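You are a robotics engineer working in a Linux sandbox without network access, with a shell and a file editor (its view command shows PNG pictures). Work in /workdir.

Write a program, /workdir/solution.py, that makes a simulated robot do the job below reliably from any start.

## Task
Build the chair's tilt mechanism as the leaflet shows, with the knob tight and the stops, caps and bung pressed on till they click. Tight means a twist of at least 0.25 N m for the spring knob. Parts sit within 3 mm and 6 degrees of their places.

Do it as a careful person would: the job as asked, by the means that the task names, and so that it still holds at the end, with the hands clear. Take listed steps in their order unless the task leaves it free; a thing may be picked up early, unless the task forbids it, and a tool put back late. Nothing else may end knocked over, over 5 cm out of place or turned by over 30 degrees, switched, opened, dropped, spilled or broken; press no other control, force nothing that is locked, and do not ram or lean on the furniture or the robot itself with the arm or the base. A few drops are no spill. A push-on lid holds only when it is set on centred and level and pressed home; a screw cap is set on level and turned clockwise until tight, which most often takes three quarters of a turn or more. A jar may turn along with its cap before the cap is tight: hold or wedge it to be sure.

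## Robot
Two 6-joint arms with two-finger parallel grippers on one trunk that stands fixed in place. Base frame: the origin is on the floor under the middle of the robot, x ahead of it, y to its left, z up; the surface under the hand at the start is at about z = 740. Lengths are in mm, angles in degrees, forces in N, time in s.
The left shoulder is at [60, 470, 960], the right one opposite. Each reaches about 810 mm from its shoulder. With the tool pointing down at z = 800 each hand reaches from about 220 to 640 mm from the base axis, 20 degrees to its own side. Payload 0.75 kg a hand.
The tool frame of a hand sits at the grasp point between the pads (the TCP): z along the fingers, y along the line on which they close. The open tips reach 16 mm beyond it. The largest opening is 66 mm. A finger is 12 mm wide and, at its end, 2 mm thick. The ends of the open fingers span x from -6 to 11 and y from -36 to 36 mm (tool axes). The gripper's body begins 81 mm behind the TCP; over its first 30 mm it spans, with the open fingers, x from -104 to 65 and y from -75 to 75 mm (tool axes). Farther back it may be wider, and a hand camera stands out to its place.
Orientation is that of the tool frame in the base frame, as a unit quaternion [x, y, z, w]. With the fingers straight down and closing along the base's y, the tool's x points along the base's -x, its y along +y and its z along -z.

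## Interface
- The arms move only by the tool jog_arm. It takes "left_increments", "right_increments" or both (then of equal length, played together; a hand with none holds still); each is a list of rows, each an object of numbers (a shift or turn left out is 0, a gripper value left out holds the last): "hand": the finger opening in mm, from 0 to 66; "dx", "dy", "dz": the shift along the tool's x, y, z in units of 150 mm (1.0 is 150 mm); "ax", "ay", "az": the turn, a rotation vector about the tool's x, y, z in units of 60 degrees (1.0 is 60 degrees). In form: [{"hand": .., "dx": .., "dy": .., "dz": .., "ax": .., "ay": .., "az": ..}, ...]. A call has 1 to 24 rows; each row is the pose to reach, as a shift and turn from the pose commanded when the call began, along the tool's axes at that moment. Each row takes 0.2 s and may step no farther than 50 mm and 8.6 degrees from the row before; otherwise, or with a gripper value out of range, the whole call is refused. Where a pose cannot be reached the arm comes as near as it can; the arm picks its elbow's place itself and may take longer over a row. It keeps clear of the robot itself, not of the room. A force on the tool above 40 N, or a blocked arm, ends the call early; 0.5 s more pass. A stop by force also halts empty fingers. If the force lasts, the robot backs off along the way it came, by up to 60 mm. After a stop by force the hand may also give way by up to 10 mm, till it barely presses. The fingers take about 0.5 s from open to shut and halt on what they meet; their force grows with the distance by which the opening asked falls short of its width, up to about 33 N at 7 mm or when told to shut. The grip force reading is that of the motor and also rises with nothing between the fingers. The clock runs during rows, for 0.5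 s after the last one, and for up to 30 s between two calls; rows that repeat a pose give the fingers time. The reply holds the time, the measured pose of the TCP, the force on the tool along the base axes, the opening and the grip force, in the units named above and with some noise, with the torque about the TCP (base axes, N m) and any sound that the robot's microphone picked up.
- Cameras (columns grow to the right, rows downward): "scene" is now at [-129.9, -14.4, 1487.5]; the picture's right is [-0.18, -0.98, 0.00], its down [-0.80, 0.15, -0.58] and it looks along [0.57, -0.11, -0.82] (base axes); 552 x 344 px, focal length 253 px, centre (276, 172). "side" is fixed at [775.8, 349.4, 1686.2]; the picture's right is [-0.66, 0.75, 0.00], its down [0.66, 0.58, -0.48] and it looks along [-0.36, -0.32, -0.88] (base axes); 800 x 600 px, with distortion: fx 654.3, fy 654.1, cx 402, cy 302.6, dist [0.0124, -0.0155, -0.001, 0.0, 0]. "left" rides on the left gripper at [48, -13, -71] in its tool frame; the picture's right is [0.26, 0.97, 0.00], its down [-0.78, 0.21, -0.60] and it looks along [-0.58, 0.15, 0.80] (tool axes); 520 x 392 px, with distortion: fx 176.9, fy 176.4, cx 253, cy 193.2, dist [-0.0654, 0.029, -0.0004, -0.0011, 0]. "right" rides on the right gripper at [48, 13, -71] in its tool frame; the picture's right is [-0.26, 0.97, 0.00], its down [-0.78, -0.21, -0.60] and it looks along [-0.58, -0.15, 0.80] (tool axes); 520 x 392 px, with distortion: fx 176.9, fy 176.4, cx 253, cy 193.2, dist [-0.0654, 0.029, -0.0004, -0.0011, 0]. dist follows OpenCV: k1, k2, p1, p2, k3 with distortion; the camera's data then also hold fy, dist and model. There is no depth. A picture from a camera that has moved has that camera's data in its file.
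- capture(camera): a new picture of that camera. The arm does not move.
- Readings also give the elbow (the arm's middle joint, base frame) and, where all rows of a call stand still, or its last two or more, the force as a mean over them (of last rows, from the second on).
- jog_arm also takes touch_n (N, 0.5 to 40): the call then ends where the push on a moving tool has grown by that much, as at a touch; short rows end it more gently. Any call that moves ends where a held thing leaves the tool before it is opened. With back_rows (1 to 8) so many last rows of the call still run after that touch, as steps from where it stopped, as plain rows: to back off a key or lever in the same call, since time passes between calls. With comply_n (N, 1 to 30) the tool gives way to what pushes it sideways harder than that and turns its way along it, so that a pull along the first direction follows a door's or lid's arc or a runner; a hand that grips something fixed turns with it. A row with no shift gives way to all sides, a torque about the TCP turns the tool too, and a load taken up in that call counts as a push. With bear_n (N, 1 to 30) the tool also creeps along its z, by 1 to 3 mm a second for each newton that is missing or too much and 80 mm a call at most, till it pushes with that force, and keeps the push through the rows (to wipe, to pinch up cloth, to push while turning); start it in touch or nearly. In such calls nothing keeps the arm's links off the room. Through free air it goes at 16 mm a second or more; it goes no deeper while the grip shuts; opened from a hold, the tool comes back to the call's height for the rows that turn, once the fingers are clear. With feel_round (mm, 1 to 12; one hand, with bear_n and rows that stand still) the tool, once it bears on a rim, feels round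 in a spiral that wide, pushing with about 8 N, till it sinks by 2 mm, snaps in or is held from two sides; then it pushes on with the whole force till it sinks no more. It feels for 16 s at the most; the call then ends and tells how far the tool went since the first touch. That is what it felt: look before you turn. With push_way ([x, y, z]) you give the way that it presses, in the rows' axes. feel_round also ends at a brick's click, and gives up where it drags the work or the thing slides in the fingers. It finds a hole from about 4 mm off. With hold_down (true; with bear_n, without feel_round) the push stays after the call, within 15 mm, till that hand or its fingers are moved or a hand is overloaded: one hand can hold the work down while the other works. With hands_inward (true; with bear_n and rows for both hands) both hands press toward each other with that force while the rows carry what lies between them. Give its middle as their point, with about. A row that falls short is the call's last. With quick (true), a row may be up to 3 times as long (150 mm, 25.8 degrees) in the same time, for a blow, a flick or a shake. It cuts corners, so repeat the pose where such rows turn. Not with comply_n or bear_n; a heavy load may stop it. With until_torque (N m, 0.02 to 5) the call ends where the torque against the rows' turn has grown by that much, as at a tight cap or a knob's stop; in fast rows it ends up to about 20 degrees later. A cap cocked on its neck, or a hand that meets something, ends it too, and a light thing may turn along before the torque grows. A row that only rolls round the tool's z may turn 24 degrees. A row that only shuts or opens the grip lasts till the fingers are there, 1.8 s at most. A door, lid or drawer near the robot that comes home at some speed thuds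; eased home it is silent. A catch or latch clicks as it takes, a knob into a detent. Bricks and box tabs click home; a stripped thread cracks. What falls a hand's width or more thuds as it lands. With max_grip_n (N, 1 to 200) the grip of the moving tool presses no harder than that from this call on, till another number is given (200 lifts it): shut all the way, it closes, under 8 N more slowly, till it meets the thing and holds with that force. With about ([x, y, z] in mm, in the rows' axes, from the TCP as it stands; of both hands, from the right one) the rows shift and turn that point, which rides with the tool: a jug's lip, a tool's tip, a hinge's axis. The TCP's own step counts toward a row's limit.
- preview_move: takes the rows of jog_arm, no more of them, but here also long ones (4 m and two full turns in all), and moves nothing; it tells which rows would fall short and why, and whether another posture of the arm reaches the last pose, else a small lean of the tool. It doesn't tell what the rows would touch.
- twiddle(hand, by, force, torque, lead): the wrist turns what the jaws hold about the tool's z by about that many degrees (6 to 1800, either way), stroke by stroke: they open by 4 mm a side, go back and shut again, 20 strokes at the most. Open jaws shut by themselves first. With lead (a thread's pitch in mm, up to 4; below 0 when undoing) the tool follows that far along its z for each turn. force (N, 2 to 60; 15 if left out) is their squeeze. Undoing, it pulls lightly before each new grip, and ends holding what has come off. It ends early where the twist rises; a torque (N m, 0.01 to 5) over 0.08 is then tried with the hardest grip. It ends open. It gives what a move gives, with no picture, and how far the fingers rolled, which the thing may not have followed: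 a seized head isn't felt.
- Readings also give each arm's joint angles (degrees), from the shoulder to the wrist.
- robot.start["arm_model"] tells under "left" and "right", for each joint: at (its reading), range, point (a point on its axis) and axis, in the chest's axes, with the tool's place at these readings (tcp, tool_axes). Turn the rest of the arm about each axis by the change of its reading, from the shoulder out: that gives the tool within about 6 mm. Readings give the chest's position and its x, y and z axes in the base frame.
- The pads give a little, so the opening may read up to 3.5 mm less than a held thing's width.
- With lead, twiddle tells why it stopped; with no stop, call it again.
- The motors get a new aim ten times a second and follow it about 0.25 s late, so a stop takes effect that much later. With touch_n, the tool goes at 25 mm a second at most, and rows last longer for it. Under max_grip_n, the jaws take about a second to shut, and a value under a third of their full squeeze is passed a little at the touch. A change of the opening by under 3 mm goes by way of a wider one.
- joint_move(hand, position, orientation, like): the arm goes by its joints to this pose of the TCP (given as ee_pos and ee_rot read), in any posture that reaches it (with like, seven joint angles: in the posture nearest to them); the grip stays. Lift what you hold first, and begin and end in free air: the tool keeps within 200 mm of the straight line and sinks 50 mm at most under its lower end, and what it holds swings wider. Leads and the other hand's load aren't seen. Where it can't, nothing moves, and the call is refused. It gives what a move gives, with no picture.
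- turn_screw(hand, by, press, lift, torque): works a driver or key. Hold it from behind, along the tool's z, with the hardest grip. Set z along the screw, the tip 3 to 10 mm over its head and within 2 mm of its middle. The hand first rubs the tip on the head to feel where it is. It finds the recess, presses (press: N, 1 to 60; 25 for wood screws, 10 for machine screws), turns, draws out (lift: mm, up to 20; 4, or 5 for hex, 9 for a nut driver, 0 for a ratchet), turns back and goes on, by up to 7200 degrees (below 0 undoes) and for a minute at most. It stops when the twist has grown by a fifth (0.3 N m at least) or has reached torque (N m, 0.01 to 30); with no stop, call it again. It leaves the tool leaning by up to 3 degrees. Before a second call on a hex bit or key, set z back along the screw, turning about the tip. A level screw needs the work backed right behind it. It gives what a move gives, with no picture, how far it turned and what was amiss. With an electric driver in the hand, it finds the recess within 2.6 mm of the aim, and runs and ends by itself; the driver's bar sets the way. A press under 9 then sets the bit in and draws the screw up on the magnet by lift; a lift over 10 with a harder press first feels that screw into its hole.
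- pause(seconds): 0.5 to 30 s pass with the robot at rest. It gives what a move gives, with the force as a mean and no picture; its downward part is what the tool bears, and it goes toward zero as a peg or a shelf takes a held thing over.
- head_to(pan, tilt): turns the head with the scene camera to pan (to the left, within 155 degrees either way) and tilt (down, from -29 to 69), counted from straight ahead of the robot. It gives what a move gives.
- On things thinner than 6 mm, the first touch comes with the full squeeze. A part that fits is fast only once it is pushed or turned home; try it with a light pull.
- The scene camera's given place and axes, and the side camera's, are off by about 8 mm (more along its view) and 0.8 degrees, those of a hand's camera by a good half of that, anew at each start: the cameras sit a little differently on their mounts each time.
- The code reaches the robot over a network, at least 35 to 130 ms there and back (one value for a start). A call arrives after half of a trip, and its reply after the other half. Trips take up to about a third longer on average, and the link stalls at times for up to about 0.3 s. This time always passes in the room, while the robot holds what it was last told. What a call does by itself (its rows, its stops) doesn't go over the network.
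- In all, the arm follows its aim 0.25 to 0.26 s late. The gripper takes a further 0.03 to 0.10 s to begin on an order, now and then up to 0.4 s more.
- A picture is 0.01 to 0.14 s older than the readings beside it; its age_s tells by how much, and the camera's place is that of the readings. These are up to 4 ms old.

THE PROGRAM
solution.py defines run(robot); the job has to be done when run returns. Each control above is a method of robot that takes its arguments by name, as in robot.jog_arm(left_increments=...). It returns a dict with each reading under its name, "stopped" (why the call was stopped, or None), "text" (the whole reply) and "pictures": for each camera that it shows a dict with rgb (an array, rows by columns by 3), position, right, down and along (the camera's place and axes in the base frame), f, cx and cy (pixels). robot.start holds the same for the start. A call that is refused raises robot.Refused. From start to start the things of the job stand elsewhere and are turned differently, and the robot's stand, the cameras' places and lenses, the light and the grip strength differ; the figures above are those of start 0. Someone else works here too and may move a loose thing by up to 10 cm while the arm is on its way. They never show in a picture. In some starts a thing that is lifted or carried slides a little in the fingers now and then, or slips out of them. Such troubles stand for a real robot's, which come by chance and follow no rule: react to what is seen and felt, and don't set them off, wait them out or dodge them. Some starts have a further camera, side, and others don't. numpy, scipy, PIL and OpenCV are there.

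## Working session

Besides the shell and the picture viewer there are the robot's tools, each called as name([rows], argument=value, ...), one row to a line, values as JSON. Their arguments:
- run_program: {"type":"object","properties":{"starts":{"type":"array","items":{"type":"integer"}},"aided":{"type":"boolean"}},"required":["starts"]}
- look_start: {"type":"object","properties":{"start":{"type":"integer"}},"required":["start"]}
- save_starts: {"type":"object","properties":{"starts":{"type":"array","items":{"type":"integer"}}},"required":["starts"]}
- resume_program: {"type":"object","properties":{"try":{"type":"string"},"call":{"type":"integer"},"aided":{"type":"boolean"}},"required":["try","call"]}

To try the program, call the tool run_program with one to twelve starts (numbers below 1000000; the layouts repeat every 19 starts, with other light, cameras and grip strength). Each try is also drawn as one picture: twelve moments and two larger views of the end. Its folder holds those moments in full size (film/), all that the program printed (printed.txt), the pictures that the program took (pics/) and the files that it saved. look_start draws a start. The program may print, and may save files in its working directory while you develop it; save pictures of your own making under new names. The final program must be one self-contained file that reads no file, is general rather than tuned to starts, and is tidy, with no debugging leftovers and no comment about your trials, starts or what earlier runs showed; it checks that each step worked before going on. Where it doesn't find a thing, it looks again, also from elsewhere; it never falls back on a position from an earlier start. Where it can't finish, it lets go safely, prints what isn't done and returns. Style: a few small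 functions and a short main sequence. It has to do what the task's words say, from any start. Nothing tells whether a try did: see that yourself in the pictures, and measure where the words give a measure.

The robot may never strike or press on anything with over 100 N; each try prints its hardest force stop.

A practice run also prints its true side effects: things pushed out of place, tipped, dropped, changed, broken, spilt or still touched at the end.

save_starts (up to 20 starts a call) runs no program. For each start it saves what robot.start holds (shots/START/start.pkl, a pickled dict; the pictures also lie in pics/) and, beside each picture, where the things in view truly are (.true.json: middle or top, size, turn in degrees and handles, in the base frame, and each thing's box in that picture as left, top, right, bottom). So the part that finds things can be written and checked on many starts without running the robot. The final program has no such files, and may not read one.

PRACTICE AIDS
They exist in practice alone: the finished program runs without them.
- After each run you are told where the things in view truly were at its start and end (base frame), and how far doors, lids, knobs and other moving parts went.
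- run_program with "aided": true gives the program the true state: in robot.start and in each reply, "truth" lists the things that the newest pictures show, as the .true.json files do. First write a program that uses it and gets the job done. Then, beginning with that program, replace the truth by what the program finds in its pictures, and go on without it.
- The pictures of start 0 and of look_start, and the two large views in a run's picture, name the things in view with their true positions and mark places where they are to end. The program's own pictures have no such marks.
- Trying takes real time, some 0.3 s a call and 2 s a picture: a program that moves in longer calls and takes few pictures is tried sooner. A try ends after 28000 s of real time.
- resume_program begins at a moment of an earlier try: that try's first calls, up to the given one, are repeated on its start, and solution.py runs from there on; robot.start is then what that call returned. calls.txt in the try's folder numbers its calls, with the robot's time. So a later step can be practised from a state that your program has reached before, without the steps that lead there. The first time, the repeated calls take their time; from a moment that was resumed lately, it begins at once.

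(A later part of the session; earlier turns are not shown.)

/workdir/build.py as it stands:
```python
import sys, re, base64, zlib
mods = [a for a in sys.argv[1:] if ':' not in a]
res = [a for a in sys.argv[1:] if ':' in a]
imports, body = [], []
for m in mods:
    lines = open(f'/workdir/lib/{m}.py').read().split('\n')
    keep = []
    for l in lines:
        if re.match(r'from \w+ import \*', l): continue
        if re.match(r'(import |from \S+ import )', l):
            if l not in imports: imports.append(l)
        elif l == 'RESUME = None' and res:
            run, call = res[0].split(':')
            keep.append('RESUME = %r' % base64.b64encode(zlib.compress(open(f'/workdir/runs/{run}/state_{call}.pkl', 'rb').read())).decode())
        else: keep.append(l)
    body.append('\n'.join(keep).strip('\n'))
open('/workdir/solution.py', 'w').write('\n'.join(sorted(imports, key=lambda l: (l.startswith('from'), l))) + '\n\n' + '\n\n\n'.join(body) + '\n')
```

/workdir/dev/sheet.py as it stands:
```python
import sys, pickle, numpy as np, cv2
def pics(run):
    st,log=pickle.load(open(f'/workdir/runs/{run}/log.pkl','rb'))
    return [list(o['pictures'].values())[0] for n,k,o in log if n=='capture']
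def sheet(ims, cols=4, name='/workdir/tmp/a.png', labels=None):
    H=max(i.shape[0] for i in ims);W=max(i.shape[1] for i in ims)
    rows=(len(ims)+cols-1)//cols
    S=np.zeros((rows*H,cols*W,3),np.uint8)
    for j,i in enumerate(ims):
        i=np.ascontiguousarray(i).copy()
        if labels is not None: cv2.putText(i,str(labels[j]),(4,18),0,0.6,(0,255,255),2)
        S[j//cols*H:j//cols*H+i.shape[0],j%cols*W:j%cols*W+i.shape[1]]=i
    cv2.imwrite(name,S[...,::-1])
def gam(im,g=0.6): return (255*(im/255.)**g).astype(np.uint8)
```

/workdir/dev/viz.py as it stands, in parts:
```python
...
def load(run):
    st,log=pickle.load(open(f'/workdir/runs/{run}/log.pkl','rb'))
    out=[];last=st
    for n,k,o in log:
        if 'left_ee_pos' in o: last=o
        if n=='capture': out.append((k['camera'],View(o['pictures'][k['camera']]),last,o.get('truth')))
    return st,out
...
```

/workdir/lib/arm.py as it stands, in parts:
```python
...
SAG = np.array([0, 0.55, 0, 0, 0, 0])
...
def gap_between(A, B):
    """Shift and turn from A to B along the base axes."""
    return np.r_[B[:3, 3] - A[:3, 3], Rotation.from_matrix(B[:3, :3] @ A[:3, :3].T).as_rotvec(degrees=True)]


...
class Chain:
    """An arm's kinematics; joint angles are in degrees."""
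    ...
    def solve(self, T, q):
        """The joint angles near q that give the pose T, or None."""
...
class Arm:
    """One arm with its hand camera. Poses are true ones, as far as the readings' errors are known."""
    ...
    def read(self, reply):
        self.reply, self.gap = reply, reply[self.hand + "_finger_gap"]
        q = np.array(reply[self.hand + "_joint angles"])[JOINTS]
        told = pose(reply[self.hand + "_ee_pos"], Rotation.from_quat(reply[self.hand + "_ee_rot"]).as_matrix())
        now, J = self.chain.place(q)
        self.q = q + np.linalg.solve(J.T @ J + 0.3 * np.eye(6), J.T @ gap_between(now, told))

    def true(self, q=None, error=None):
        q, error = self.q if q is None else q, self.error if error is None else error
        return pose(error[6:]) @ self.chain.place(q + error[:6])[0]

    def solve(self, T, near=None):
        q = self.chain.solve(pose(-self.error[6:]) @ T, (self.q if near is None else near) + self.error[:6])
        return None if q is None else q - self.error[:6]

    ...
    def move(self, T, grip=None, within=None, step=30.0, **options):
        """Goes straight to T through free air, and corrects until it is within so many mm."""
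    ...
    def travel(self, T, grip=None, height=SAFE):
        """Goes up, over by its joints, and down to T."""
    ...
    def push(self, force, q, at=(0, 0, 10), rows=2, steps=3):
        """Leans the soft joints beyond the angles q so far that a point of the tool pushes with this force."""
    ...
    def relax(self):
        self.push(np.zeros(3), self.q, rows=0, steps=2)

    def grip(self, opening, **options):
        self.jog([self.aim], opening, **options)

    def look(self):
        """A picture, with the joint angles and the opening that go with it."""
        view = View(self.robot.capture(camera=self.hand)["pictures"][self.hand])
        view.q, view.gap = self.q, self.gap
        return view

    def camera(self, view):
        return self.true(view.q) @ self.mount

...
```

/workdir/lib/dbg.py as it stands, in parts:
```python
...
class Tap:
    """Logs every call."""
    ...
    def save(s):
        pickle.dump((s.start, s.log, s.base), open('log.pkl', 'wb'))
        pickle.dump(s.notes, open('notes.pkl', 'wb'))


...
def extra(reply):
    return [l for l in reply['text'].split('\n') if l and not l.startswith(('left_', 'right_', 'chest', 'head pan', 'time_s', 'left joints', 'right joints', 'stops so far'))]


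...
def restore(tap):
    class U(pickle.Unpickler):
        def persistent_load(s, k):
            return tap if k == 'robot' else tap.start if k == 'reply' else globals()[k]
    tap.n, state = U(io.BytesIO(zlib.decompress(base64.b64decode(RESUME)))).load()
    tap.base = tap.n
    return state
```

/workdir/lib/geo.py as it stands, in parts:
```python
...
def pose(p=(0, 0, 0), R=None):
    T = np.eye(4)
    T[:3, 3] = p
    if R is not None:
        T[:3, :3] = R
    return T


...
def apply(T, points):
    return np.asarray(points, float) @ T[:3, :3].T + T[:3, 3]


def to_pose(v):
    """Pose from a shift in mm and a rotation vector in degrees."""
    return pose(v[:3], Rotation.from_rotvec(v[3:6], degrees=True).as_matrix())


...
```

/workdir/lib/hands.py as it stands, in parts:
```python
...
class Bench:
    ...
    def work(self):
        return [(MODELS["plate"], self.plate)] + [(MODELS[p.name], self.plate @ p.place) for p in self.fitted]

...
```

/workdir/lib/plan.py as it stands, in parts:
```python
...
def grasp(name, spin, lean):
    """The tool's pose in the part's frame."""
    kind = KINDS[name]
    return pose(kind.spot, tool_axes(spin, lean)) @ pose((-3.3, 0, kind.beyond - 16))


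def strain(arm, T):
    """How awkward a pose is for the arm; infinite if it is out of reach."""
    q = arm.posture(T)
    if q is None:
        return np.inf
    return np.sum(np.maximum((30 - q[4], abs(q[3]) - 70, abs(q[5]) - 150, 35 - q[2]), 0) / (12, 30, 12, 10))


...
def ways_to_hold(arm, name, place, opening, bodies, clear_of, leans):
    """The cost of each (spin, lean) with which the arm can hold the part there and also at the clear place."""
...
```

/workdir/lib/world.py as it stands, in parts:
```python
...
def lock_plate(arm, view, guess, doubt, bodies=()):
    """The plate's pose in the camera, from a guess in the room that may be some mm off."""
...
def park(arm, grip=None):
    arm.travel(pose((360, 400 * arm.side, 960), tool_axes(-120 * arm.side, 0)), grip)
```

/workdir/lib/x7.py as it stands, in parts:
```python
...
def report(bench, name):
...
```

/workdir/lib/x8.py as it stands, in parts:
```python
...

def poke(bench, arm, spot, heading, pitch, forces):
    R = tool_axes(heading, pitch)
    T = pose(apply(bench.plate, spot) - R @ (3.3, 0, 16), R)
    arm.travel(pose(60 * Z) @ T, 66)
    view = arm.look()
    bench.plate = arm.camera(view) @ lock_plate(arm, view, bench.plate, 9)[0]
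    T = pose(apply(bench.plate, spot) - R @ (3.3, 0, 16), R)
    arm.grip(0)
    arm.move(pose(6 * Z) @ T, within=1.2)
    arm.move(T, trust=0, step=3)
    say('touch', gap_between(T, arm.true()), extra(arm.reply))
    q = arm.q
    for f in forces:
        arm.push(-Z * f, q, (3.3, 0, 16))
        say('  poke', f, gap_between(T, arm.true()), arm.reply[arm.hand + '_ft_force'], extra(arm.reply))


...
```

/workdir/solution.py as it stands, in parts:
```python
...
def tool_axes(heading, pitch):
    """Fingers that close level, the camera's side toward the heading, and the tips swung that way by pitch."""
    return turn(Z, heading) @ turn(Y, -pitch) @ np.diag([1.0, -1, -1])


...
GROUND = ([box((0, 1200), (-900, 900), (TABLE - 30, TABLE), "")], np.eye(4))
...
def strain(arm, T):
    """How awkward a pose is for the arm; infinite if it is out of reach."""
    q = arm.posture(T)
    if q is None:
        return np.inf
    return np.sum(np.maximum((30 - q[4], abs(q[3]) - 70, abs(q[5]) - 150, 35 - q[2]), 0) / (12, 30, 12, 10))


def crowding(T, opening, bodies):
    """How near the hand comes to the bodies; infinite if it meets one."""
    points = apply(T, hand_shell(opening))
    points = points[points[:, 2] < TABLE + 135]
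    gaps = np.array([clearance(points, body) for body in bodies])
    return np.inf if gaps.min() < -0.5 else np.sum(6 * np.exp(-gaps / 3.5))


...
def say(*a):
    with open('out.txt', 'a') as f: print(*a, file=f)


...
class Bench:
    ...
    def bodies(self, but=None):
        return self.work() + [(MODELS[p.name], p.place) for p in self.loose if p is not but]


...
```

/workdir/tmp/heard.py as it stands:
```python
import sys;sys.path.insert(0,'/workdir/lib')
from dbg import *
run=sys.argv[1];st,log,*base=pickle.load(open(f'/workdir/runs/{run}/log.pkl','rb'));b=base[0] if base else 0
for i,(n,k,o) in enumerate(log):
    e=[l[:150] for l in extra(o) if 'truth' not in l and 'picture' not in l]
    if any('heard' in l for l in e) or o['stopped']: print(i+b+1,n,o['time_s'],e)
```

```bash
cd /workdir; sed -i 's/arm = bench.arms\[0\]$/park(bench.arms[0]); arm = bench.arms[1]/; s/poke(bench, arm, (12, 90, 16), -30, 0,/poke(bench, arm, (12, 90, 16), 45, 20,/' lib/x8.py
python - <<'E'
s=open('/workdir/lib/x8.py').read()
s=s.replace("""    arm.travel(pose(40 * Z) @ T, 0)
""","""    arm.travel(pose(60 * Z) @ T, 66)
    view = arm.look()
    bench.plate = arm.camera(view) @ lock_plate(arm, view, bench.plate, 9)[0]
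    T = pose(apply(bench.plate, spot) - R @ (3.3, 0, 16), R)
    arm.grip(0)
""")
open('/workdir/lib/x8.py','w').write(s)
E
python build.py geo edge parts arm world plan dbg aid hands x7 x8 016_start15:188
```

```text
(no output)
```

resume_program(try="016_start15", call=188, aided=true)

```text
start 15: the program crashed; ended at 269 s after 1 calls; force stops 0; side effects: none; picture: runs/018_start15/film.png
truly, at the start (base frame, mm): cheek plate middle [410.0, -15.0, 786.0], turned -90.0 degrees; socket rocker middle [549.0, 329.0, 785.0], turned -1.0 degrees; pivot bush middle [379.0, 311.0, 776.0], turned 89.0 degrees; pivot bush middle [345.0, -263.0, 776.0], turned 90.0 degrees; pivot pin middle [270.0, -333.0, 776.0], turned -25.0 degrees; paddle lever middle [304.0, 334.0, 776.0], turned -53.0 degrees; spring seat middle [420.0, -260.0, 766.0], turned -90.0 degrees; tension spring middle [585.0, -368.0, 762.0], turned 125.0 degrees; thrust washer middle [420.0, -402.0, 764.0], turned -90.0 degrees; tilt stop middle [341.0, 334.0, 758.0], turned -4.0 degrees; tilt stop middle [429.0, 98.0, 746.0], turned 40.0 degrees; tilt stop middle [361.0, 174.0, 746.0], turned -120.0 degrees; pin cap middle [381.0, 394.0, 776.0], turned 7.0 degrees; lever cap middle [345.0, -349.0, 776.0], turned 63.0 degrees; spring knob middle [312.0, -188.0, 756.0], turned -89.0 degrees; socket bung middle [497.0, -452.0, 752.0], turned 45.0 degrees
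truly, at the end (base frame, mm): cheek plate middle [386.0, -41.0, 786.0], turned -82.0 degrees; socket rocker middle [549.0, 329.0, 785.0], turned -1.0 degrees; pivot bush middle [379.0, 311.0, 776.0], turned 89.0 degrees; pivot bush middle [345.0, -263.0, 776.0], turned 90.0 degrees; pivot pin middle [270.0, -333.0, 776.0], turned -25.0 degrees; paddle lever middle [304.0, 335.0, 776.0], turned -51.0 degrees; spring seat middle [420.0, -260.0, 766.0], turned -90.0 degrees; tension spring middle [585.0, -368.0, 762.0], turned 125.0 degrees; thrust washer middle [420.0, -402.0, 764.0], turned -90.0 degrees; tilt stop middle [477.0, -41.0, 750.0], turned 128.0 degrees; tilt stop middle [312.0, -32.0, 750.0], turned 23.0 degrees; tilt stop middle [318.0, -70.0, 750.0], turned 143.0 degrees; pin cap middle [381.0, 393.0, 776.0], turned -91.0 degrees; lever cap middle [345.0, -349.0, 776.0], turned 63.0 degrees; spring knob middle [312.0, -188.0, 756.0], turned -89.0 degrees; socket bung middle [497.0, -452.0, 752.0], turned 45.0 degrees
Traceback (most recent call last):
  File "solution.py", line 1134, in run
    poke(bench, arm, (12, 90, 16), 45, 20, (2, 4, 6, 9, 12, 16, 20))
    ~~~~^^^^^^^^^^^^^^^^^^^^^^^^^^^^^^^^^^^^^^^^^^^^^^^^^^^^^^^^^^^^
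  File "solution.py", line 1115, in poke
    arm.travel(pose(60 * Z) @ T, 66)
    ~~~~~~~~~~^^^^^^^^^^^^^^^^^^^^^^
  File "solution.py", line 621, in travel
    raise Trouble("a pose is out of reach")
<run_path>.Trouble: a pose is out of reach
```

```bash
cd /workdir; python - <<'E'
s=open('/workdir/lib/x8.py').read()
s=s.replace("""def poke(bench, arm, spot, heading, pitch, forces):
    R = tool_axes(heading, pitch)
""","""def best_axes(bench, arm, point, bodies, opening=0):
    def cost(h, p):
        T = pose(point - tool_axes(h, p) @ (3.3, 0, 16), tool_axes(h, p))
        c = strain(arm, T) + strain(arm, pose(60 * Z) @ T) + abs(p) / 10
        return c if c == np.inf else c + crowding(pose(3 * Z) @ T, opening, bodies)
    c, h, p = min((cost(h, p), h, p) for h in range(0, 360, 15) for p in range(-40, 45, 10))
    say('axes', c, h, p)
    return tool_axes(h, p)


def poke(bench, arm, spot, forces):
    R = best_axes(bench, arm, apply(bench.plate, spot), [GROUND] + bench.bodies())
""").replace("(12, 90, 16), 45, 20,","(12, 90, 16),")
open('/workdir/lib/x8.py','w').write(s)
E
python build.py geo edge parts arm world plan dbg aid hands x7 x8 016_start15:188
cat > tmp/dry.py <<'E'
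import sys,pickle,runpy
sys.path.insert(0,'/workdir')
g=runpy.run_path('/workdir/solution.py')
class R:
    start=pickle.load(open('/workdir/shots/15/start.pkl','rb')); Refused=Exception
tap=g['Tap'](R()); S=g['restore'](tap)
exec(sys.argv[1],g['run'].__globals__|dict(S=S))
E
cd tmp; rm -f out.txt; python dry.py "b=S['bench'];print([ (a.hand,best_axes(b,a,apply(b.plate,(12,90,16)),[GROUND]+b.bodies()).shape) for a in b.arms])"; cat out.txt
```

```text
[('left', (3, 3)), ('right', (3, 3))]
axes 9.861464114840842 270 30
axes 3.822453482503582 15 0
```

resume_program(try="016_start15", call=188, aided=true)

```text
start 15: the program ran to its end; ended at 301 s after 22 calls; force stops 0; side effects: none; picture: runs/019_start15/film.png
truly, at the start (base frame, mm): cheek plate middle [410.0, -15.0, 786.0], turned -90.0 degrees; socket rocker middle [549.0, 329.0, 785.0], turned -1.0 degrees; pivot bush middle [379.0, 311.0, 776.0], turned 89.0 degrees; pivot bush middle [345.0, -263.0, 776.0], turned 90.0 degrees; pivot pin middle [270.0, -333.0, 776.0], turned -25.0 degrees; paddle lever middle [304.0, 334.0, 776.0], turned -53.0 degrees; spring seat middle [420.0, -260.0, 766.0], turned -90.0 degrees; tension spring middle [585.0, -368.0, 762.0], turned 125.0 degrees; thrust washer middle [420.0, -402.0, 764.0], turned -90.0 degrees; tilt stop middle [341.0, 334.0, 758.0], turned -4.0 degrees; tilt stop middle [429.0, 98.0, 746.0], turned 40.0 degrees; tilt stop middle [361.0, 174.0, 746.0], turned -120.0 degrees; pin cap middle [381.0, 394.0, 776.0], turned 7.0 degrees; lever cap middle [345.0, -349.0, 776.0], turned 63.0 degrees; spring knob middle [312.0, -188.0, 756.0], turned -89.0 degrees; socket bung middle [497.0, -452.0, 752.0], turned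 45.0 degrees
truly, at the end (base frame, mm): cheek plate middle [386.0, -41.0, 786.0], turned -82.0 degrees; socket rocker middle [549.0, 329.0, 785.0], turned -1.0 degrees; pivot bush middle [379.0, 311.0, 776.0], turned 89.0 degrees; pivot bush middle [345.0, -263.0, 776.0], turned 90.0 degrees; pivot pin middle [270.0, -333.0, 776.0], turned -25.0 degrees; paddle lever middle [304.0, 335.0, 776.0], turned -51.0 degrees; spring seat middle [420.0, -260.0, 766.0], turned -90.0 degrees; tension spring middle [585.0, -368.0, 762.0], turned 125.0 degrees; thrust washer middle [420.0, -402.0, 764.0], turned -90.0 degrees; tilt stop middle [477.0, -41.0, 750.0], turned 128.0 degrees; tilt stop middle [312.0, -32.0, 750.0], turned 23.0 degrees; tilt stop middle [318.0, -70.0, 750.0], turned 143.0 degrees; pin cap middle [381.0, 393.0, 776.0], turned -91.0 degrees; lever cap middle [345.0, -349.0, 776.0], turned 63.0 degrees; spring knob middle [312.0, -188.0, 756.0], turned -89.0 degrees; socket bung middle [497.0, -452.0, 752.0], turned 45.0 degrees
```

```bash
cd /workdir; cut -c1-200 runs/019_start15/out.txt; python tmp/heard.py 019_start15
```

```text
axes 3.822453482503582 15 0
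touch [-0.99 -0.23  0.14 -0.12  0.05 -0.16] []
  poke 2 [-1.91 -0.54  0.37 -0.31  0.2  -0.14] [-11.2, -12.6, 0.9] []
  poke 4 [-0.9   0.33 -0.58  0.09 -0.13 -0.16] [8.2, 8.9, 6.9] []
  poke 6 [-1.09  0.14 -0.58  0.07 -0.12 -0.16] [-2.5, -3.0, 5.3] []
  poke 9 [-0.98  0.16 -0.67  0.03 -0.05 -0.16] [-2.3, -2.7, 10.6] []
  poke 12 [-0.98  0.17 -0.76 -0.   -0.02 -0.16] [3.1, 1.9, 14.5] []
  poke 16 [-0.9   0.14 -0.86 -0.02 -0.01 -0.16] [-5.0, -6.1, 17.9] []
  poke 20 [-0.79  0.15 -0.98  0.19 -0.12 -0.18] [10.7, 10.1, 23.6] []
TRUE stop [12.66 90.11 10.  ] 210.0 0 [744.0, 756.0] plate [386.0, -41.0, 786.0] -82.0
TRUE stop [-19.21 -72.03  10.  ] 105.0 0 [744.0, 756.0] plate [386.0, -41.0, 786.0] -82.0
TRUE stop [ 19.25 -71.37  10.  ] 225.0 0 [744.0, 756.0] plate [386.0, -41.0, 786.0] -82.0
```

```bash
cd /workdir; python - <<'E'
s=open('/workdir/lib/x8.py').read()
s=s[:s.index('def run')]+'''def pull(bench, arm, k):
    part = bench.fitted[k]
    place = bench.plate @ part.place
    B = [GROUND] + [b for j, b in enumerate(bench.work()) if j != k + 1]
    ways = ways_to_hold(arm, 'stop', place, 28, B, lambda T: T @ pose(-45 * Z), range(-40, 45, 10))
    G = grasp('stop', *min(ways, key=ways.get))
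    arm.travel(place @ G @ pose(-45 * Z), 66)
    view = arm.look()
    bench.plate = arm.camera(view) @ lock_plate(arm, view, bench.plate, 9)[0]
    T = bench.plate @ part.place @ G
    arm.move(T @ pose(-15 * Z), 28, 1.5)
    arm.move(T, within=1.2, step=5)
    arm.grip(0)
    q = arm.q
    for f in (2, 4, 6, 8, 11, 14):
        arm.push(Z * f, q)
        say('  pull', k, f, gap_between(T, arm.true()), arm.gap, arm.reply[arm.hand + '_ft_force'], extra(arm.reply))
        if arm.true()[2, 3] > T[2, 3] + 5: break
    arm.look()
    report(bench, 'stop')
    arm.move(T, trust=0, step=2)
    say('back', gap_between(T, arm.true()), extra(arm.reply))
    q = arm.q
    for f in (3, 6, 9, 12):
        arm.push(-Z * f, q)
        say('  push', k, f, gap_between(T, arm.true()), arm.gap, arm.reply[arm.hand + '_ft_force'], extra(arm.reply))
    arm.relax()
    arm.grip(28)
    arm.move(T @ pose(-45 * Z))


def run(robot):
    robot = Tap(robot)
    try:
        bench = restore(robot)['bench']
        park(bench.arms[0])
        pull(bench, bench.arms[1], 2)
        pull(bench, bench.arms[1], 1)
    finally:
        robot.save()
'''
open('/workdir/lib/x8.py','w').write(s)
E
python build.py geo edge parts arm world plan dbg aid hands x7 x8 016_start15:188
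```

```text
(no output)
```

resume_program(try="016_start15", call=188, aided=true)

```text
start 15: the program crashed; ended at 285 s after 10 calls; force stops 0; side effects: none; picture: runs/020_start15/film.png
truly, at the start (base frame, mm): cheek plate middle [410.0, -15.0, 786.0], turned -90.0 degrees; socket rocker middle [549.0, 329.0, 785.0], turned -1.0 degrees; pivot bush middle [379.0, 311.0, 776.0], turned 89.0 degrees; pivot bush middle [345.0, -263.0, 776.0], turned 90.0 degrees; pivot pin middle [270.0, -333.0, 776.0], turned -25.0 degrees; paddle lever middle [304.0, 334.0, 776.0], turned -53.0 degrees; spring seat middle [420.0, -260.0, 766.0], turned -90.0 degrees; tension spring middle [585.0, -368.0, 762.0], turned 125.0 degrees; thrust washer middle [420.0, -402.0, 764.0], turned -90.0 degrees; tilt stop middle [341.0, 334.0, 758.0], turned -4.0 degrees; tilt stop middle [429.0, 98.0, 746.0], turned 40.0 degrees; tilt stop middle [361.0, 174.0, 746.0], turned -120.0 degrees; pin cap middle [381.0, 394.0, 776.0], turned 7.0 degrees; lever cap middle [345.0, -349.0, 776.0], turned 63.0 degrees; spring knob middle [312.0, -188.0, 756.0], turned -89.0 degrees; socket bung middle [497.0, -452.0, 752.0], turned 45.0 degrees
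truly, at the end (base frame, mm): cheek plate middle [386.0, -41.0, 786.0], turned -82.0 degrees; socket rocker middle [549.0, 329.0, 785.0], turned -1.0 degrees; pivot bush middle [379.0, 311.0, 776.0], turned 89.0 degrees; pivot bush middle [345.0, -263.0, 776.0], turned 90.0 degrees; pivot pin middle [270.0, -333.0, 776.0], turned -25.0 degrees; paddle lever middle [304.0, 335.0, 776.0], turned -51.0 degrees; spring seat middle [420.0, -260.0, 766.0], turned -90.0 degrees; tension spring middle [585.0, -368.0, 762.0], turned 125.0 degrees; thrust washer middle [420.0, -402.0, 764.0], turned -90.0 degrees; tilt stop middle [477.0, -41.0, 750.0], turned 128.0 degrees; tilt stop middle [312.0, -32.0, 750.0], turned 23.0 degrees; tilt stop middle [318.0, -70.0, 750.0], turned 143.0 degrees; pin cap middle [381.0, 393.0, 776.0], turned -91.0 degrees; lever cap middle [345.0, -349.0, 776.0], turned 63.0 degrees; spring knob middle [312.0, -188.0, 756.0], turned -89.0 degrees; socket bung middle [497.0, -452.0, 752.0], turned 45.0 degrees
Traceback (most recent call last):
  File "solution.py", line 1175, in run
    pull(bench, bench.arms[1], 2)
    ~~~~^^^^^^^^^^^^^^^^^^^^^^^^^
  File "solution.py", line 1150, in pull
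    arm.move(T, within=1.2, step=5)
    ~~~~~~~~^^^^^^^^^^^^^^^^^^^^^^^
  File "solution.py", line 611, in move
    raise Trouble("a pose is out of reach")
<run_path>.Trouble: a pose is out of reach
```

```bash
cd /workdir; cut -c1-160 runs/020_start15/out.txt; python tmp/heard.py 020_start15
```

```text
cut: runs/020_start15/out.txt: No such file or directory
```

```bash
cd /workdir; python - <<'E'
import sys;sys.path.insert(0,'/workdir/lib')
from dbg import *
st,log,b=pickle.load(open('runs/020_start15/log.pkl','rb'))
for n,k,o in log: print(n,o['right_joint angles'],o['right_ee_pos'])
print(st['arm_model']['right']['range'] if 'arm_model' in st else st.keys())
s=pickle.load(open('shots/15/start.pkl','rb'));print(s['arm_model']['right']['range'])
E
```

```text
jog_arm [13.0, -8.2, 0.0, 119.1, 0.0, 66.5, 72.0] [357.8, -401.2, 958.6]
jog_arm [31.0, 29.1, 0.0, 66.3, -0.7, 81.8, -40.2] [495.3, -211.1, 965.9]
jog_arm [46.8, 65.2, 0.0, 27.0, -1.9, 87.1, -141.4] [475.3, -37.9, 820.8]
jog_arm [46.8, 65.6, 0.0, 31.9, -1.9, 82.0, -141.4] [473.8, -39.6, 791.5]Traceback (most recent call last):
  File "<stdin>", line 4, in <module>
KeyError: 'right_joint angles'
```

```bash
cd /workdir; python - <<'E'
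import sys;sys.path.insert(0,'/workdir/lib')
from dbg import *
st,log,b=pickle.load(open('runs/020_start15/log.pkl','rb'))
for n,k,o in log: print(n,o.get('right_joint angles'),o.get('right_ee_pos'))
s=pickle.load(open('shots/15/start.pkl','rb'));print(s['arm_model']['right']['range'])
E
```

```text
jog_arm [13.0, -8.2, 0.0, 119.1, 0.0, 66.5, 72.0] [357.8, -401.2, 958.6]
jog_arm [31.0, 29.1, 0.0, 66.3, -0.7, 81.8, -40.2] [495.3, -211.1, 965.9]
jog_arm [46.8, 65.2, 0.0, 27.0, -1.9, 87.1, -141.4] [475.3, -37.9, 820.8]
jog_arm [46.8, 65.6, 0.0, 31.9, -1.9, 82.0, -141.4] [473.8, -39.6, 791.5]
capture None None
jog_arm [46.8, 65.7, 0.0, 34.6, -1.7, 78.7, -141.4] [472.7, -39.3, 775.7]
jog_arm [47.0, 66.4, 0.0, 32.3, -1.9, 80.1, -141.2] [473.1, -36.0, 780.5]
jog_arm [47.0, 66.1, 0.0, 34.0, -1.9, 78.7, -141.1] [472.0, -36.9, 774.3]
jog_arm [47.0, 66.1, 0.0, 34.1, -1.9, 78.6, -141.1] [472.0, -36.9, 773.9]
jog_arm [47.0, 66.0, 0.0, 33.3, -1.9, 79.2, -141.1] [473.3, -35.5, 779.3]
[[-175.0, 175.0], [-104.0, 70.0], [0.0, 0.0], [2.0, 178.0], [-175.0, 175.0], [-105.0, 126.0], [-175.0, 175.0]]
```

```bash
cd /workdir; cat > tmp/fr.py <<'E'
import sys;sys.path.insert(0,'/workdir/lib')
from dbg import *
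def load(run):
    st,log,*b=pickle.load(open(f'/workdir/runs/{run}/log.pkl','rb'));return st,log
def track(st,log,hand):
    s0=pickle.load(open('/workdir/shots/15/start.pkl','rb'))
    a=Arm(None,hand) if 0 else Arm.__new__(Arm); a.hand=hand; a.chain=Chain(s0,hand); a.read(st)
    cmd=a.q+SAG; out=[]; seg=0
    for i,(n,k,o) in enumerate(log):
        if n!='jog_arm' or hand+'_increments' not in k: continue
        q0=a.q; a.read(o); T=a.chain.place(cmd)[0]; qs=[cmd]
        for r in k[hand+'_increments']:
            v=np.array([r[x] for x in('dx','dy','dz','ax','ay','az')])*(150,150,150,60,60,60)
            G=T@to_pose(v); q=qs[-1].copy()
            for _ in range(30):
                now,J=a.chain.place(q); q+=np.linalg.solve(J.T@J+1e-4*np.eye(6),J.T@gap_between(now,G))
            qs.append(q)
        cmd=qs[-1]
        if o['stopped']: cmd=a.q.copy(); seg+=1; continue
        out.append((i,seg,q0,a.q,np.array(qs),np.array(o[hand+'_ft_force']),a.chain.place(a.q)[0][:3,3]))
    return out
if __name__=='__main__':
    st,log=load('016_start15')
    for i,seg,q0,q,qs,f,p in track(st,log,'left')[:62]:
        print(i+88,seg,'pos',p.round(),'dq',(q-q0)[:3],'dcmd',(qs[-1]-qs[0])[:3],'lead',(qs[-1]-q)[:3],'last',np.sign(qs[-1]-qs[max(0,len(qs)-3)])[:3].astype(int))
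E
python tmp/fr.py
```

```text
89 0 pos [434. 245. 950.] dq [ 17.71  25.8  -31.69] dcmd [ 17.93  26.03 -31.79] lead [ 0.23  0.77 -0.1 ] last [ 1  1 -1]
90 0 pos [429. 110. 802.] dq [ 13.18  26.25 -15.33] dcmd [ 13.19  26.15 -14.73] lead [0.24 0.67 0.5 ] last [-1  1  1]
92 0 pos [430. 109. 785.] dq [-0.26  1.74  0.33] dcmd [-0.78  1.69  0.34] lead [-0.28  0.63  0.51] last [-1  1  1]
93 0 pos [431. 108. 785.] dq [ 0.01  0.05 -0.04] dcmd [-0.03 -1.48 -0.28] lead [-0.33 -0.9   0.26] last [-1 -1 -1]
94 0 pos [431. 108. 785.] dq [-0.17 -0.04  0.03] dcmd [-0.02 -0.14  0.  ] lead [-0.18 -1.    0.24] last [-1 -1  1]
95 0 pos [432. 109. 786.] dq [-0.01 -0.18  0.06] dcmd [ 0.62 -0.12 -0.09] lead [ 0.44 -0.93  0.09] last [ 1 -1 -1]
96 0 pos [431. 108. 789.] dq [ 0.14 -0.05 -0.46] dcmd [ 0.1   0.07 -0.54] lead [ 0.4  -0.81  0.  ] last [ 1  1 -1]
97 0 pos [432. 106. 772.] dq [0.02 1.8  0.03] dcmd [0.06 2.94 1.19] lead [0.44 0.32 1.16] last [1 1 1]
98 0 pos [431. 106. 771.] dq [0.   0.02 0.21] dcmd [-0.05 -1.52  0.4 ] lead [ 0.39 -1.22  1.35] last [-1 -1  1]
99 0 pos [429. 109. 770.] dq [ 0.02 -0.35  0.91] dcmd [-0.05 -0.16  0.23] lead [ 0.32 -1.02  0.67] last [-1 -1  1]
100 0 pos [430. 109. 772.] dq [-0.02  0.05 -0.47] dcmd [-0.25  1.45 -1.25] lead [ 0.09  0.38 -0.11] last [-1  1 -1]
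101 0 pos [431. 107. 762.] dq [ 0.03  1.1  -0.1 ] dcmd [-0.01  1.13 -0.06] lead [ 0.05  0.41 -0.06] last [-1  1 -1]
102 0 pos [431. 107. 762.] dq [-0.03  0.02 -0.06] dcmd [0. 0. 0.] lead [ 0.08  0.39 -0.  ] last [0 0 0]
103 0 pos [432. 107. 762.] dq [ 0.    0.03 -0.05] dcmd [0. 0. 0.] lead [0.08 0.37 0.05] last [0 0 0]
104 0 pos [430. 107. 794.] dq [-0.   -3.11 -0.67] dcmd [-0.09 -4.96 -0.47] lead [-0.   -1.47  0.24] last [-1 -1 -1]
105 0 pos [317. -21. 788.] dq [ 18.26   7.78 -14.19] dcmd [ 18.37   9.64 -14.09] lead [0.1  0.39 0.34] last [1 1 1]
107 0 pos [321. -17. 777.] dq [-0.78  2.34 -2.3 ] dcmd [-0.76  2.39 -3.51] lead [ 0.12  0.44 -0.87] last [-1  1 -1]
108 0 pos [318. -21. 778.] dq [ 0.43  0.36 -0.8 ] dcmd [ 0.83  0.18 -0.49] lead [ 0.52  0.26 -0.55] last [ 1  1 -1]
110 0 pos [317. -22. 775.] dq [-0.03  0.43 -0.4 ] dcmd [ 0.1   0.54 -0.56] lead [ 0.65  0.37 -0.71] last [ 1  1 -1]
111 0 pos [318. -23. 773.] dq [ 0.14  0.22 -0.  ] dcmd [ 0.1   0.33 -0.01] lead [ 0.6   0.48 -0.72] last [ 1  1 -1]
112 0 pos [317. -22. 771.] dq [ 0.02  0.36 -0.19] dcmd [-0.01  0.23  0.09] lead [ 0.57  0.36 -0.44] last [-1  1  1]
113 0 pos [317. -22. 767.] dq [-0.05  0.37 -0.03] dcmd [-0.15  0.24  0.82] lead [0.48 0.22 0.41] last [-1  1  1]
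115 0 pos [318. -22. 767.] dq [ 0.01  0.25 -0.4 ] dcmd [-0.12 -0.55 -0.67] lead [ 0.35 -0.57  0.13] last [-1 -1 -1]
116 0 pos [318. -23. 767.] dq [ 0.   -0.04  0.02] dcmd [0. 0. 0.] lead [ 0.34 -0.54  0.11] last [0 0 0]
117 0 pos [318. -24. 807.] dq [-0.   -2.48 -3.04] dcmd [-0.12 -4.08 -2.58] lead [ 0.23 -2.14  0.58] last [-1 -1 -1]
119 0 pos [352. 182. 805.] dq [-16.27 -30.32  57.9 ] dcmd [-16.46 -27.74  58.11] lead [0.04 0.44 0.8 ] last [1 1 1]
121 0 pos [355. 185. 785.] dq [-0.3   2.84  0.18] dcmd [-0.49  2.94 -0.49] lead [-0.15  0.54  0.13] last [-1  1 -1]
122 0 pos [357. 185. 785.] dq [-0.32  0.05 -0.27] dcmd [-0.16  0.09 -0.58] lead [ 0.01  0.58 -0.19] last [-1  1 -1]
123 0 pos [359. 185. 771.] dq [-0.1   2.1  -0.15] dcmd [-0.01  2.2  -0.07] lead [ 0.1   0.68 -0.11] last [-1  1 -1]
124 0 pos [360. 186. 760.] dq [-0.02  1.54 -0.12] dcmd [ 0.    1.54 -0.05] lead [ 0.12  0.68 -0.03] last [ 1  1 -1]
125 0 pos [360. 186. 760.] dq [-0.01  0.03  0.03] dcmd [0. 0. 0.] lead [ 0.13  0.65 -0.06] last [0 0 0]
126 0 pos [361. 186. 760.] dq [ 0.    0.   -0.03] dcmd [0. 0. 0.] lead [ 0.13  0.65 -0.03] last [0 0 0]
127 0 pos [360. 187. 796.] dq [-0.13 -4.89 -0.21] dcmd [-0.1  -6.07 -0.35] lead [ 0.16 -0.53 -0.17] last [-1 -1 -1]
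128 0 pos [381.  79. 926.] dq [  5.98   3.99 -35.43] dcmd [  5.96   4.97 -35.83] lead [ 0.15  0.44 -0.57] last [ 1  1 -1]
129 0 pos [361. -25. 934.] dq [  7.2   20.08 -37.51] dcmd [  7.25  19.46 -36.43] lead [ 0.2  -0.18  0.5 ] last [ 1  1 -1]
130 0 pos [327. -57. 784.] dq [ 4.1  11.57  6.25] dcmd [ 4.17 12.2   5.99] lead [0.28 0.45 0.24] last [1 1 1]
132 0 pos [325. -55. 775.] dq [ 0.01 -0.9   3.47] dcmd [-0.56 -2.46  3.32] lead [-0.29 -1.11  0.09] last [-1 -1  1]
133 0 pos [330. -58. 784.] dq [-0.24  0.07 -1.78] dcmd [-0.1  -0.14 -1.03] lead [-0.16 -1.32  0.84] last [-1 -1 -1]
134 0 pos [328. -54. 776.] dq [ 0.11 -0.23  2.05] dcmd [ 0.62 -0.15  1.78] lead [ 0.34 -1.24  0.58] last [ 1 -1  1]
135 0 pos [327. -55. 779.] dq [ 0.01  0.04 -0.81] dcmd [-0.02 -0.04 -1.2 ] lead [ 0.32 -1.33  0.19] last [-1 -1 -1]
137 0 pos [326. -55. 775.] dq [-0.    0.41  0.1 ] dcmd [0.05 1.63 0.83] lead [ 0.37 -0.11  0.91] last [1 1 1]
138 0 pos [327. -55. 775.] dq [ 0.02 -0.    0.02] dcmd [-0.03 -1.56  0.12] lead [ 0.33 -1.66  1.01] last [-1 -1  1]
139 0 pos [327. -55. 775.] dq [ 0.01 -0.02  0.01] dcmd [-0.02 -0.16  0.04] lead [ 0.3  -1.8   1.04] last [-1 -1  1]
140 0 pos [327. -55. 775.] dq [-0.   -0.01  0.  ] dcmd [-0.02 -0.14  0.03] lead [ 0.28 -1.93  1.07] last [-1 -1  1]
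141 0 pos [327. -55. 775.] dq [-0.02 -0.05  0.06] dcmd [-0.02 -0.13  0.03] lead [ 0.27 -2.02  1.04] last [-1 -1  1]
142 0 pos [327. -57. 774.] dq [0.03 0.   0.22] dcmd [ 0.03  1.58 -0.08] lead [ 0.28 -0.43  0.73] last [ 1  1 -1]
143 0 pos [328. -58. 774.] dq [-0.02  0.43 -0.93] dcmd [-0.16  0.21 -0.76] lead [ 0.14 -0.65  0.9 ] last [-1  1 -1]
144 0 pos [328. -57. 773.] dq [-0.02 -0.1   0.41] dcmd [-0.    0.26  0.81] lead [ 0.16 -0.28  1.31] last [-1  1  1]
147 1 pos [328. -57. 768.] dq [-0.03 -0.    0.01] dcmd [0. 0. 0.] lead [ 0.03  0.   -0.01] last [0 0 0]
148 1 pos [327. -56. 768.] dq [ 0.01  0.03 -0.08] dcmd [0. 0. 0.] lead [ 0.01 -0.02  0.07] last [0 0 0]
149 1 pos [326. -54. 813.] dq [ 0.01 -4.68  0.54] dcmd [-0.37 -5.33  0.05] lead [-0.36 -0.67 -0.42] last [-1 -1 -1]
151 1 pos [404. 187. 908.] dq [-23.46 -22.71  26.15] dcmd [-23.07 -22.56  26.22] lead [ 0.02 -0.53 -0.34] last [-1 -1  1]
152 1 pos [363. 317. 810.] dq [-12.72  -1.22  27.48] dcmd [-12.88  -0.19  28.29] lead [-0.14  0.5   0.47] last [1 1 1]
154 1 pos [356. 323. 795.] dq [-0.01  0.77  2.41] dcmd [0.09 0.97 2.13] lead [-0.05  0.7   0.19] last [1 1 1]
155 1 pos [358. 323. 794.] dq [ 0.03  0.34 -0.5 ] dcmd [ 0.14  0.11 -1.06] lead [ 0.06  0.46 -0.37] last [ 1  1 -1]
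156 1 pos [352. 328. 782.] dq [-0.01  0.25  2.37] dcmd [-0.28  0.56  3.01] lead [-0.21  0.77  0.27] last [-1  1  1]
157 1 pos [348. 330. 773.] dq [-0.05  0.87  0.93] dcmd [-0.16  0.71  1.17] lead [-0.32  0.62  0.52] last [-1  1  1]
158 1 pos [347. 329. 773.] dq [ 0.14 -0.02  0.02] dcmd [0. 0. 0.] lead [-0.46  0.64  0.5 ] last [0 0 0]
159 1 pos [347. 329. 773.] dq [0. 0. 0.] dcmd [0. 0. 0.] lead [-0.46  0.64  0.5 ] last [0 0 0]
160 1 pos [347. 330. 806.] dq [-0.04 -4.22 -0.05] dcmd [ 0.23 -5.98 -0.8 ] lead [-0.18 -1.12 -0.25] last [ 1 -1 -1]
161 1 pos [469.  96. 905.] dq [ 12.05   9.08 -43.53] dcmd [ 12.72  11.34 -44.94] lead [ 0.49  1.14 -1.66] last [ 1  1 -1]
162 1 pos [485. -23. 781.] dq [  6.03  20.18 -10.57] dcmd [ 5.71 19.65 -8.95] lead [ 0.16  0.61 -0.03] last [-1  1  1]
```

```bash
cd /workdir; python - <<'E'
s=open('/workdir/lib/plan.py').read()
s=s.replace("abs(q[5]) - 150, 35 - q[2]), 0) / (12, 30, 12, 10))","abs(q[5]) - 150, 50 - q[2], q[1] - 56), 0) / (12, 30, 12, 10, 2))")
open('/workdir/lib/plan.py','w').write(s)
E
python build.py geo edge parts arm world plan dbg aid hands x7 x8 016_start15:188
```

```text
(no output)
```

resume_program(try="016_start15", call=188, aided=true)

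```text
start 15: the program ran to its end; ended at 329 s after 47 calls; force stops 0; side effects: none; picture: runs/021_start15/film.png
truly, at the start (base frame, mm): cheek plate middle [410.0, -15.0, 786.0], turned -90.0 degrees; socket rocker middle [549.0, 329.0, 785.0], turned -1.0 degrees; pivot bush middle [379.0, 311.0, 776.0], turned 89.0 degrees; pivot bush middle [345.0, -263.0, 776.0], turned 90.0 degrees; pivot pin middle [270.0, -333.0, 776.0], turned -25.0 degrees; paddle lever middle [304.0, 334.0, 776.0], turned -53.0 degrees; spring seat middle [420.0, -260.0, 766.0], turned -90.0 degrees; tension spring middle [585.0, -368.0, 762.0], turned 125.0 degrees; thrust washer middle [420.0, -402.0, 764.0], turned -90.0 degrees; tilt stop middle [341.0, 334.0, 758.0], turned -4.0 degrees; tilt stop middle [429.0, 98.0, 746.0], turned 40.0 degrees; tilt stop middle [361.0, 174.0, 746.0], turned -120.0 degrees; pin cap middle [381.0, 394.0, 776.0], turned 7.0 degrees; lever cap middle [345.0, -349.0, 776.0], turned 63.0 degrees; spring knob middle [312.0, -188.0, 756.0], turned -89.0 degrees; socket bung middle [497.0, -452.0, 752.0], turned 45.0 degrees
truly, at the end (base frame, mm): cheek plate middle [388.0, -40.0, 786.0], turned -81.0 degrees; socket rocker middle [549.0, 329.0, 785.0], turned -1.0 degrees; pivot bush middle [379.0, 311.0, 776.0], turned 89.0 degrees; pivot bush middle [345.0, -263.0, 776.0], turned 90.0 degrees; pivot pin middle [270.0, -333.0, 776.0], turned -25.0 degrees; paddle lever middle [304.0, 335.0, 776.0], turned -51.0 degrees; spring seat middle [420.0, -260.0, 766.0], turned -90.0 degrees; tension spring middle [585.0, -368.0, 762.0], turned 125.0 degrees; thrust washer middle [420.0, -402.0, 764.0], turned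 -90.0 degrees; tilt stop middle [479.0, -38.0, 750.0], turned 128.0 degrees; tilt stop middle [314.0, -32.0, 750.0], turned 23.0 degrees; tilt stop middle [320.0, -69.0, 750.0], turned 143.0 degrees; pin cap middle [381.0, 393.0, 776.0], turned -91.0 degrees; lever cap middle [345.0, -349.0, 776.0], turned 63.0 degrees; spring knob middle [312.0, -188.0, 756.0], turned -89.0 degrees; socket bung middle [497.0, -452.0, 752.0], turned 45.0 degrees
```

```bash
cd /workdir; cut -c1-160 runs/021_start15/out.txt; python tmp/heard.py 021_start15
```

```text
  pull 2 2 [ 0.58  0.74  2.36 -0.26  0.03  0.29] 17.0 [-3.6, -5.3, -0.6] ['heard: pop']
  pull 2 4 [ 0.98  1.33  2.66 -0.07  0.    0.2 ] 17.0 [1.2, 0.8, -3.5] []
  pull 2 6 [ 2.34  3.83  4.83  0.53 -0.34  0.07] 17.0 [3.8, 1.9, -4.7] []
  pull 2 8 [ 5.28  6.47 11.8   1.16 -1.18 -0.23] 17.0 [-0.1, -1.2, -3.0] []
TRUE stop [ 9.92 94.61 22.  ] 209.0 2 [756.0, 768.0] plate [388.0, -40.0, 786.0] -81.0
TRUE stop [-19.48 -71.84  10.  ] 104.0 0 [744.0, 756.0] plate [388.0, -40.0, 786.0] -81.0
TRUE stop [ 18.01 -71.7   10.  ] 225.0 0 [744.0, 756.0] plate [388.0, -40.0, 786.0] -81.0
back [ 3.34  4.75  7.42  1.01 -0.51  0.12] []
  push 2 3 [ 1.54  2.86  1.86  0.42 -0.13  0.13] 17.0 [1.0, 0.6, 0.9] []
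  push 2 6 [ 1.23  2.86  0.97  0.46 -0.03  0.13] 17.0 [-3.0, -3.0, 4.5] []
  push 2 9 [ 1.66  2.88 -0.14  0.51 -0.14  0.18] 17.0 [5.2, 4.7, 7.4] ['heard: snap']
  push 2 12 [ 1.75  2.88 -0.13  0.5  -0.07  0.13] 17.0 [-1.9, -0.6, 11.1] []
  pull 1 2 [ 0.47  1.5   1.38  0.05 -0.08  0.04] 0.0 [-1.7, -2.9, -2.0] []
  pull 1 4 [ 2.65  4.76  4.78  0.91 -0.73  0.06] 0.0 [4.7, 6.2, -4.9] []
  pull 1 6 [ 3.03  5.55  7.18  0.96 -0.74  0.08] 0.0 [2.3, 2.1, -4.3] []
TRUE stop [12.26 90.19 10.  ] 209.0 0 [744.0, 756.0] plate [388.0, -40.0, 786.0] -81.0
TRUE stop [-19.48 -71.84  10.  ] 104.0 0 [744.0, 756.0] plate [388.0, -40.0, 786.0] -81.0
TRUE stop [ 18.01 -71.7   10.  ] 225.0 0 [744.0, 756.0] plate [388.0, -40.0, 786.0] -81.0
back [-1.13  0.84  0.21  0.1   0.16 -0.13] []
  push 1 3 [-1.13  0.84  0.11  0.1   0.16 -0.13] 0.0 [1.6, 1.7, 1.4] []
  push 1 6 [-1.11  0.74 -0.1   0.15  0.11  0.03] 0.0 [1.9, 4.5, 8.2] []
  push 1 9 [-1.21  0.93 -0.1   0.19  0.04 -0.  ] 0.0 [2.7, 4.9, 12.5] []
  push 1 12 [-1.32  0.83 -0.19  0.11  0.14  0.02] 0.0 [-0.8, -0.2, 12.7] []
198 jog_arm 281.6 ['heard: pop']
206 jog_arm 293.4 ['heard: snap']
```

```bash
cd /workdir; python show.py 021_start15; python show.py 021_start15 $(python show.py 021_start15 | grep -o '[0-9]\+' | paste -sd,) 1 0,392,0,520;  python - <<'E'
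import sys;sys.path.insert(0,'/workdir/lib')
from dbg import *
st,log,b=pickle.load(open('runs/021_start15/log.pkl','rb'))
for i,(n,k,o) in enumerate(log[22:36]): print(i+b+22,n,o.get('right_joint angles'),o.get('right_ee_pos'),o.get('right_finger_gap'))
E
```

```text
[(190, 'r'), (201, 'r'), (211, 'r'), (226, 'r')]
210 jog_arm [58.2, 33.9, 0.0, 89.1, -2.9, 55.1, 140.9] [317.2, -70.8, 812.9] 66.0
211 capture None None None
212 jog_arm [55.5, 36.6, 0.0, 90.3, 3.9, 49.6, 134.6] [322.6, -68.9, 786.9] 28.1
213 jog_arm [55.6, 36.9, 0.0, 90.3, 3.9, 49.2, 134.6] [322.6, -68.7, 783.5] 28.1
214 jog_arm [55.7, 36.9, 0.0, 90.3, 4.0, 49.6, 134.8] [320.8, -68.7, 783.8] 28.1
215 jog_arm [55.7, 36.9, 0.0, 90.3, 3.7, 49.2, 134.8] [322.0, -68.1, 784.0] 28.1
216 jog_arm [55.7, 36.9, 0.0, 90.2, 3.7, 49.2, 134.8] [322.1, -68.0, 784.2] 28.1
217 jog_arm [55.7, 38.7, 0.0, 90.2, 4.1, 47.6, 134.6] [321.8, -67.7, 769.4] 28.1
218 jog_arm [55.7, 38.7, 0.0, 90.2, 4.1, 47.8, 134.5] [321.3, -67.8, 769.6] 28.1
219 jog_arm [55.7, 38.4, 0.0, 90.0, 4.1, 47.4, 134.5] [323.1, -65.1, 772.6] 28.1
220 jog_arm [55.8, 38.5, 0.0, 90.0, 4.1, 47.5, 134.7] [322.3, -65.2, 772.0] 28.1
221 jog_arm [55.8, 38.5, 0.0, 90.0, 4.1, 47.6, 134.7] [322.0, -65.4, 771.7] 28.1
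222 jog_arm [55.9, 38.5, 0.0, 90.0, 4.1, 47.6, 134.7] [321.8, -65.6, 771.6] 0.0
223 jog_arm [55.9, 38.5, 0.0, 89.9, 4.0, 47.7, 134.6] [321.9, -65.4, 772.1] 0.0
```

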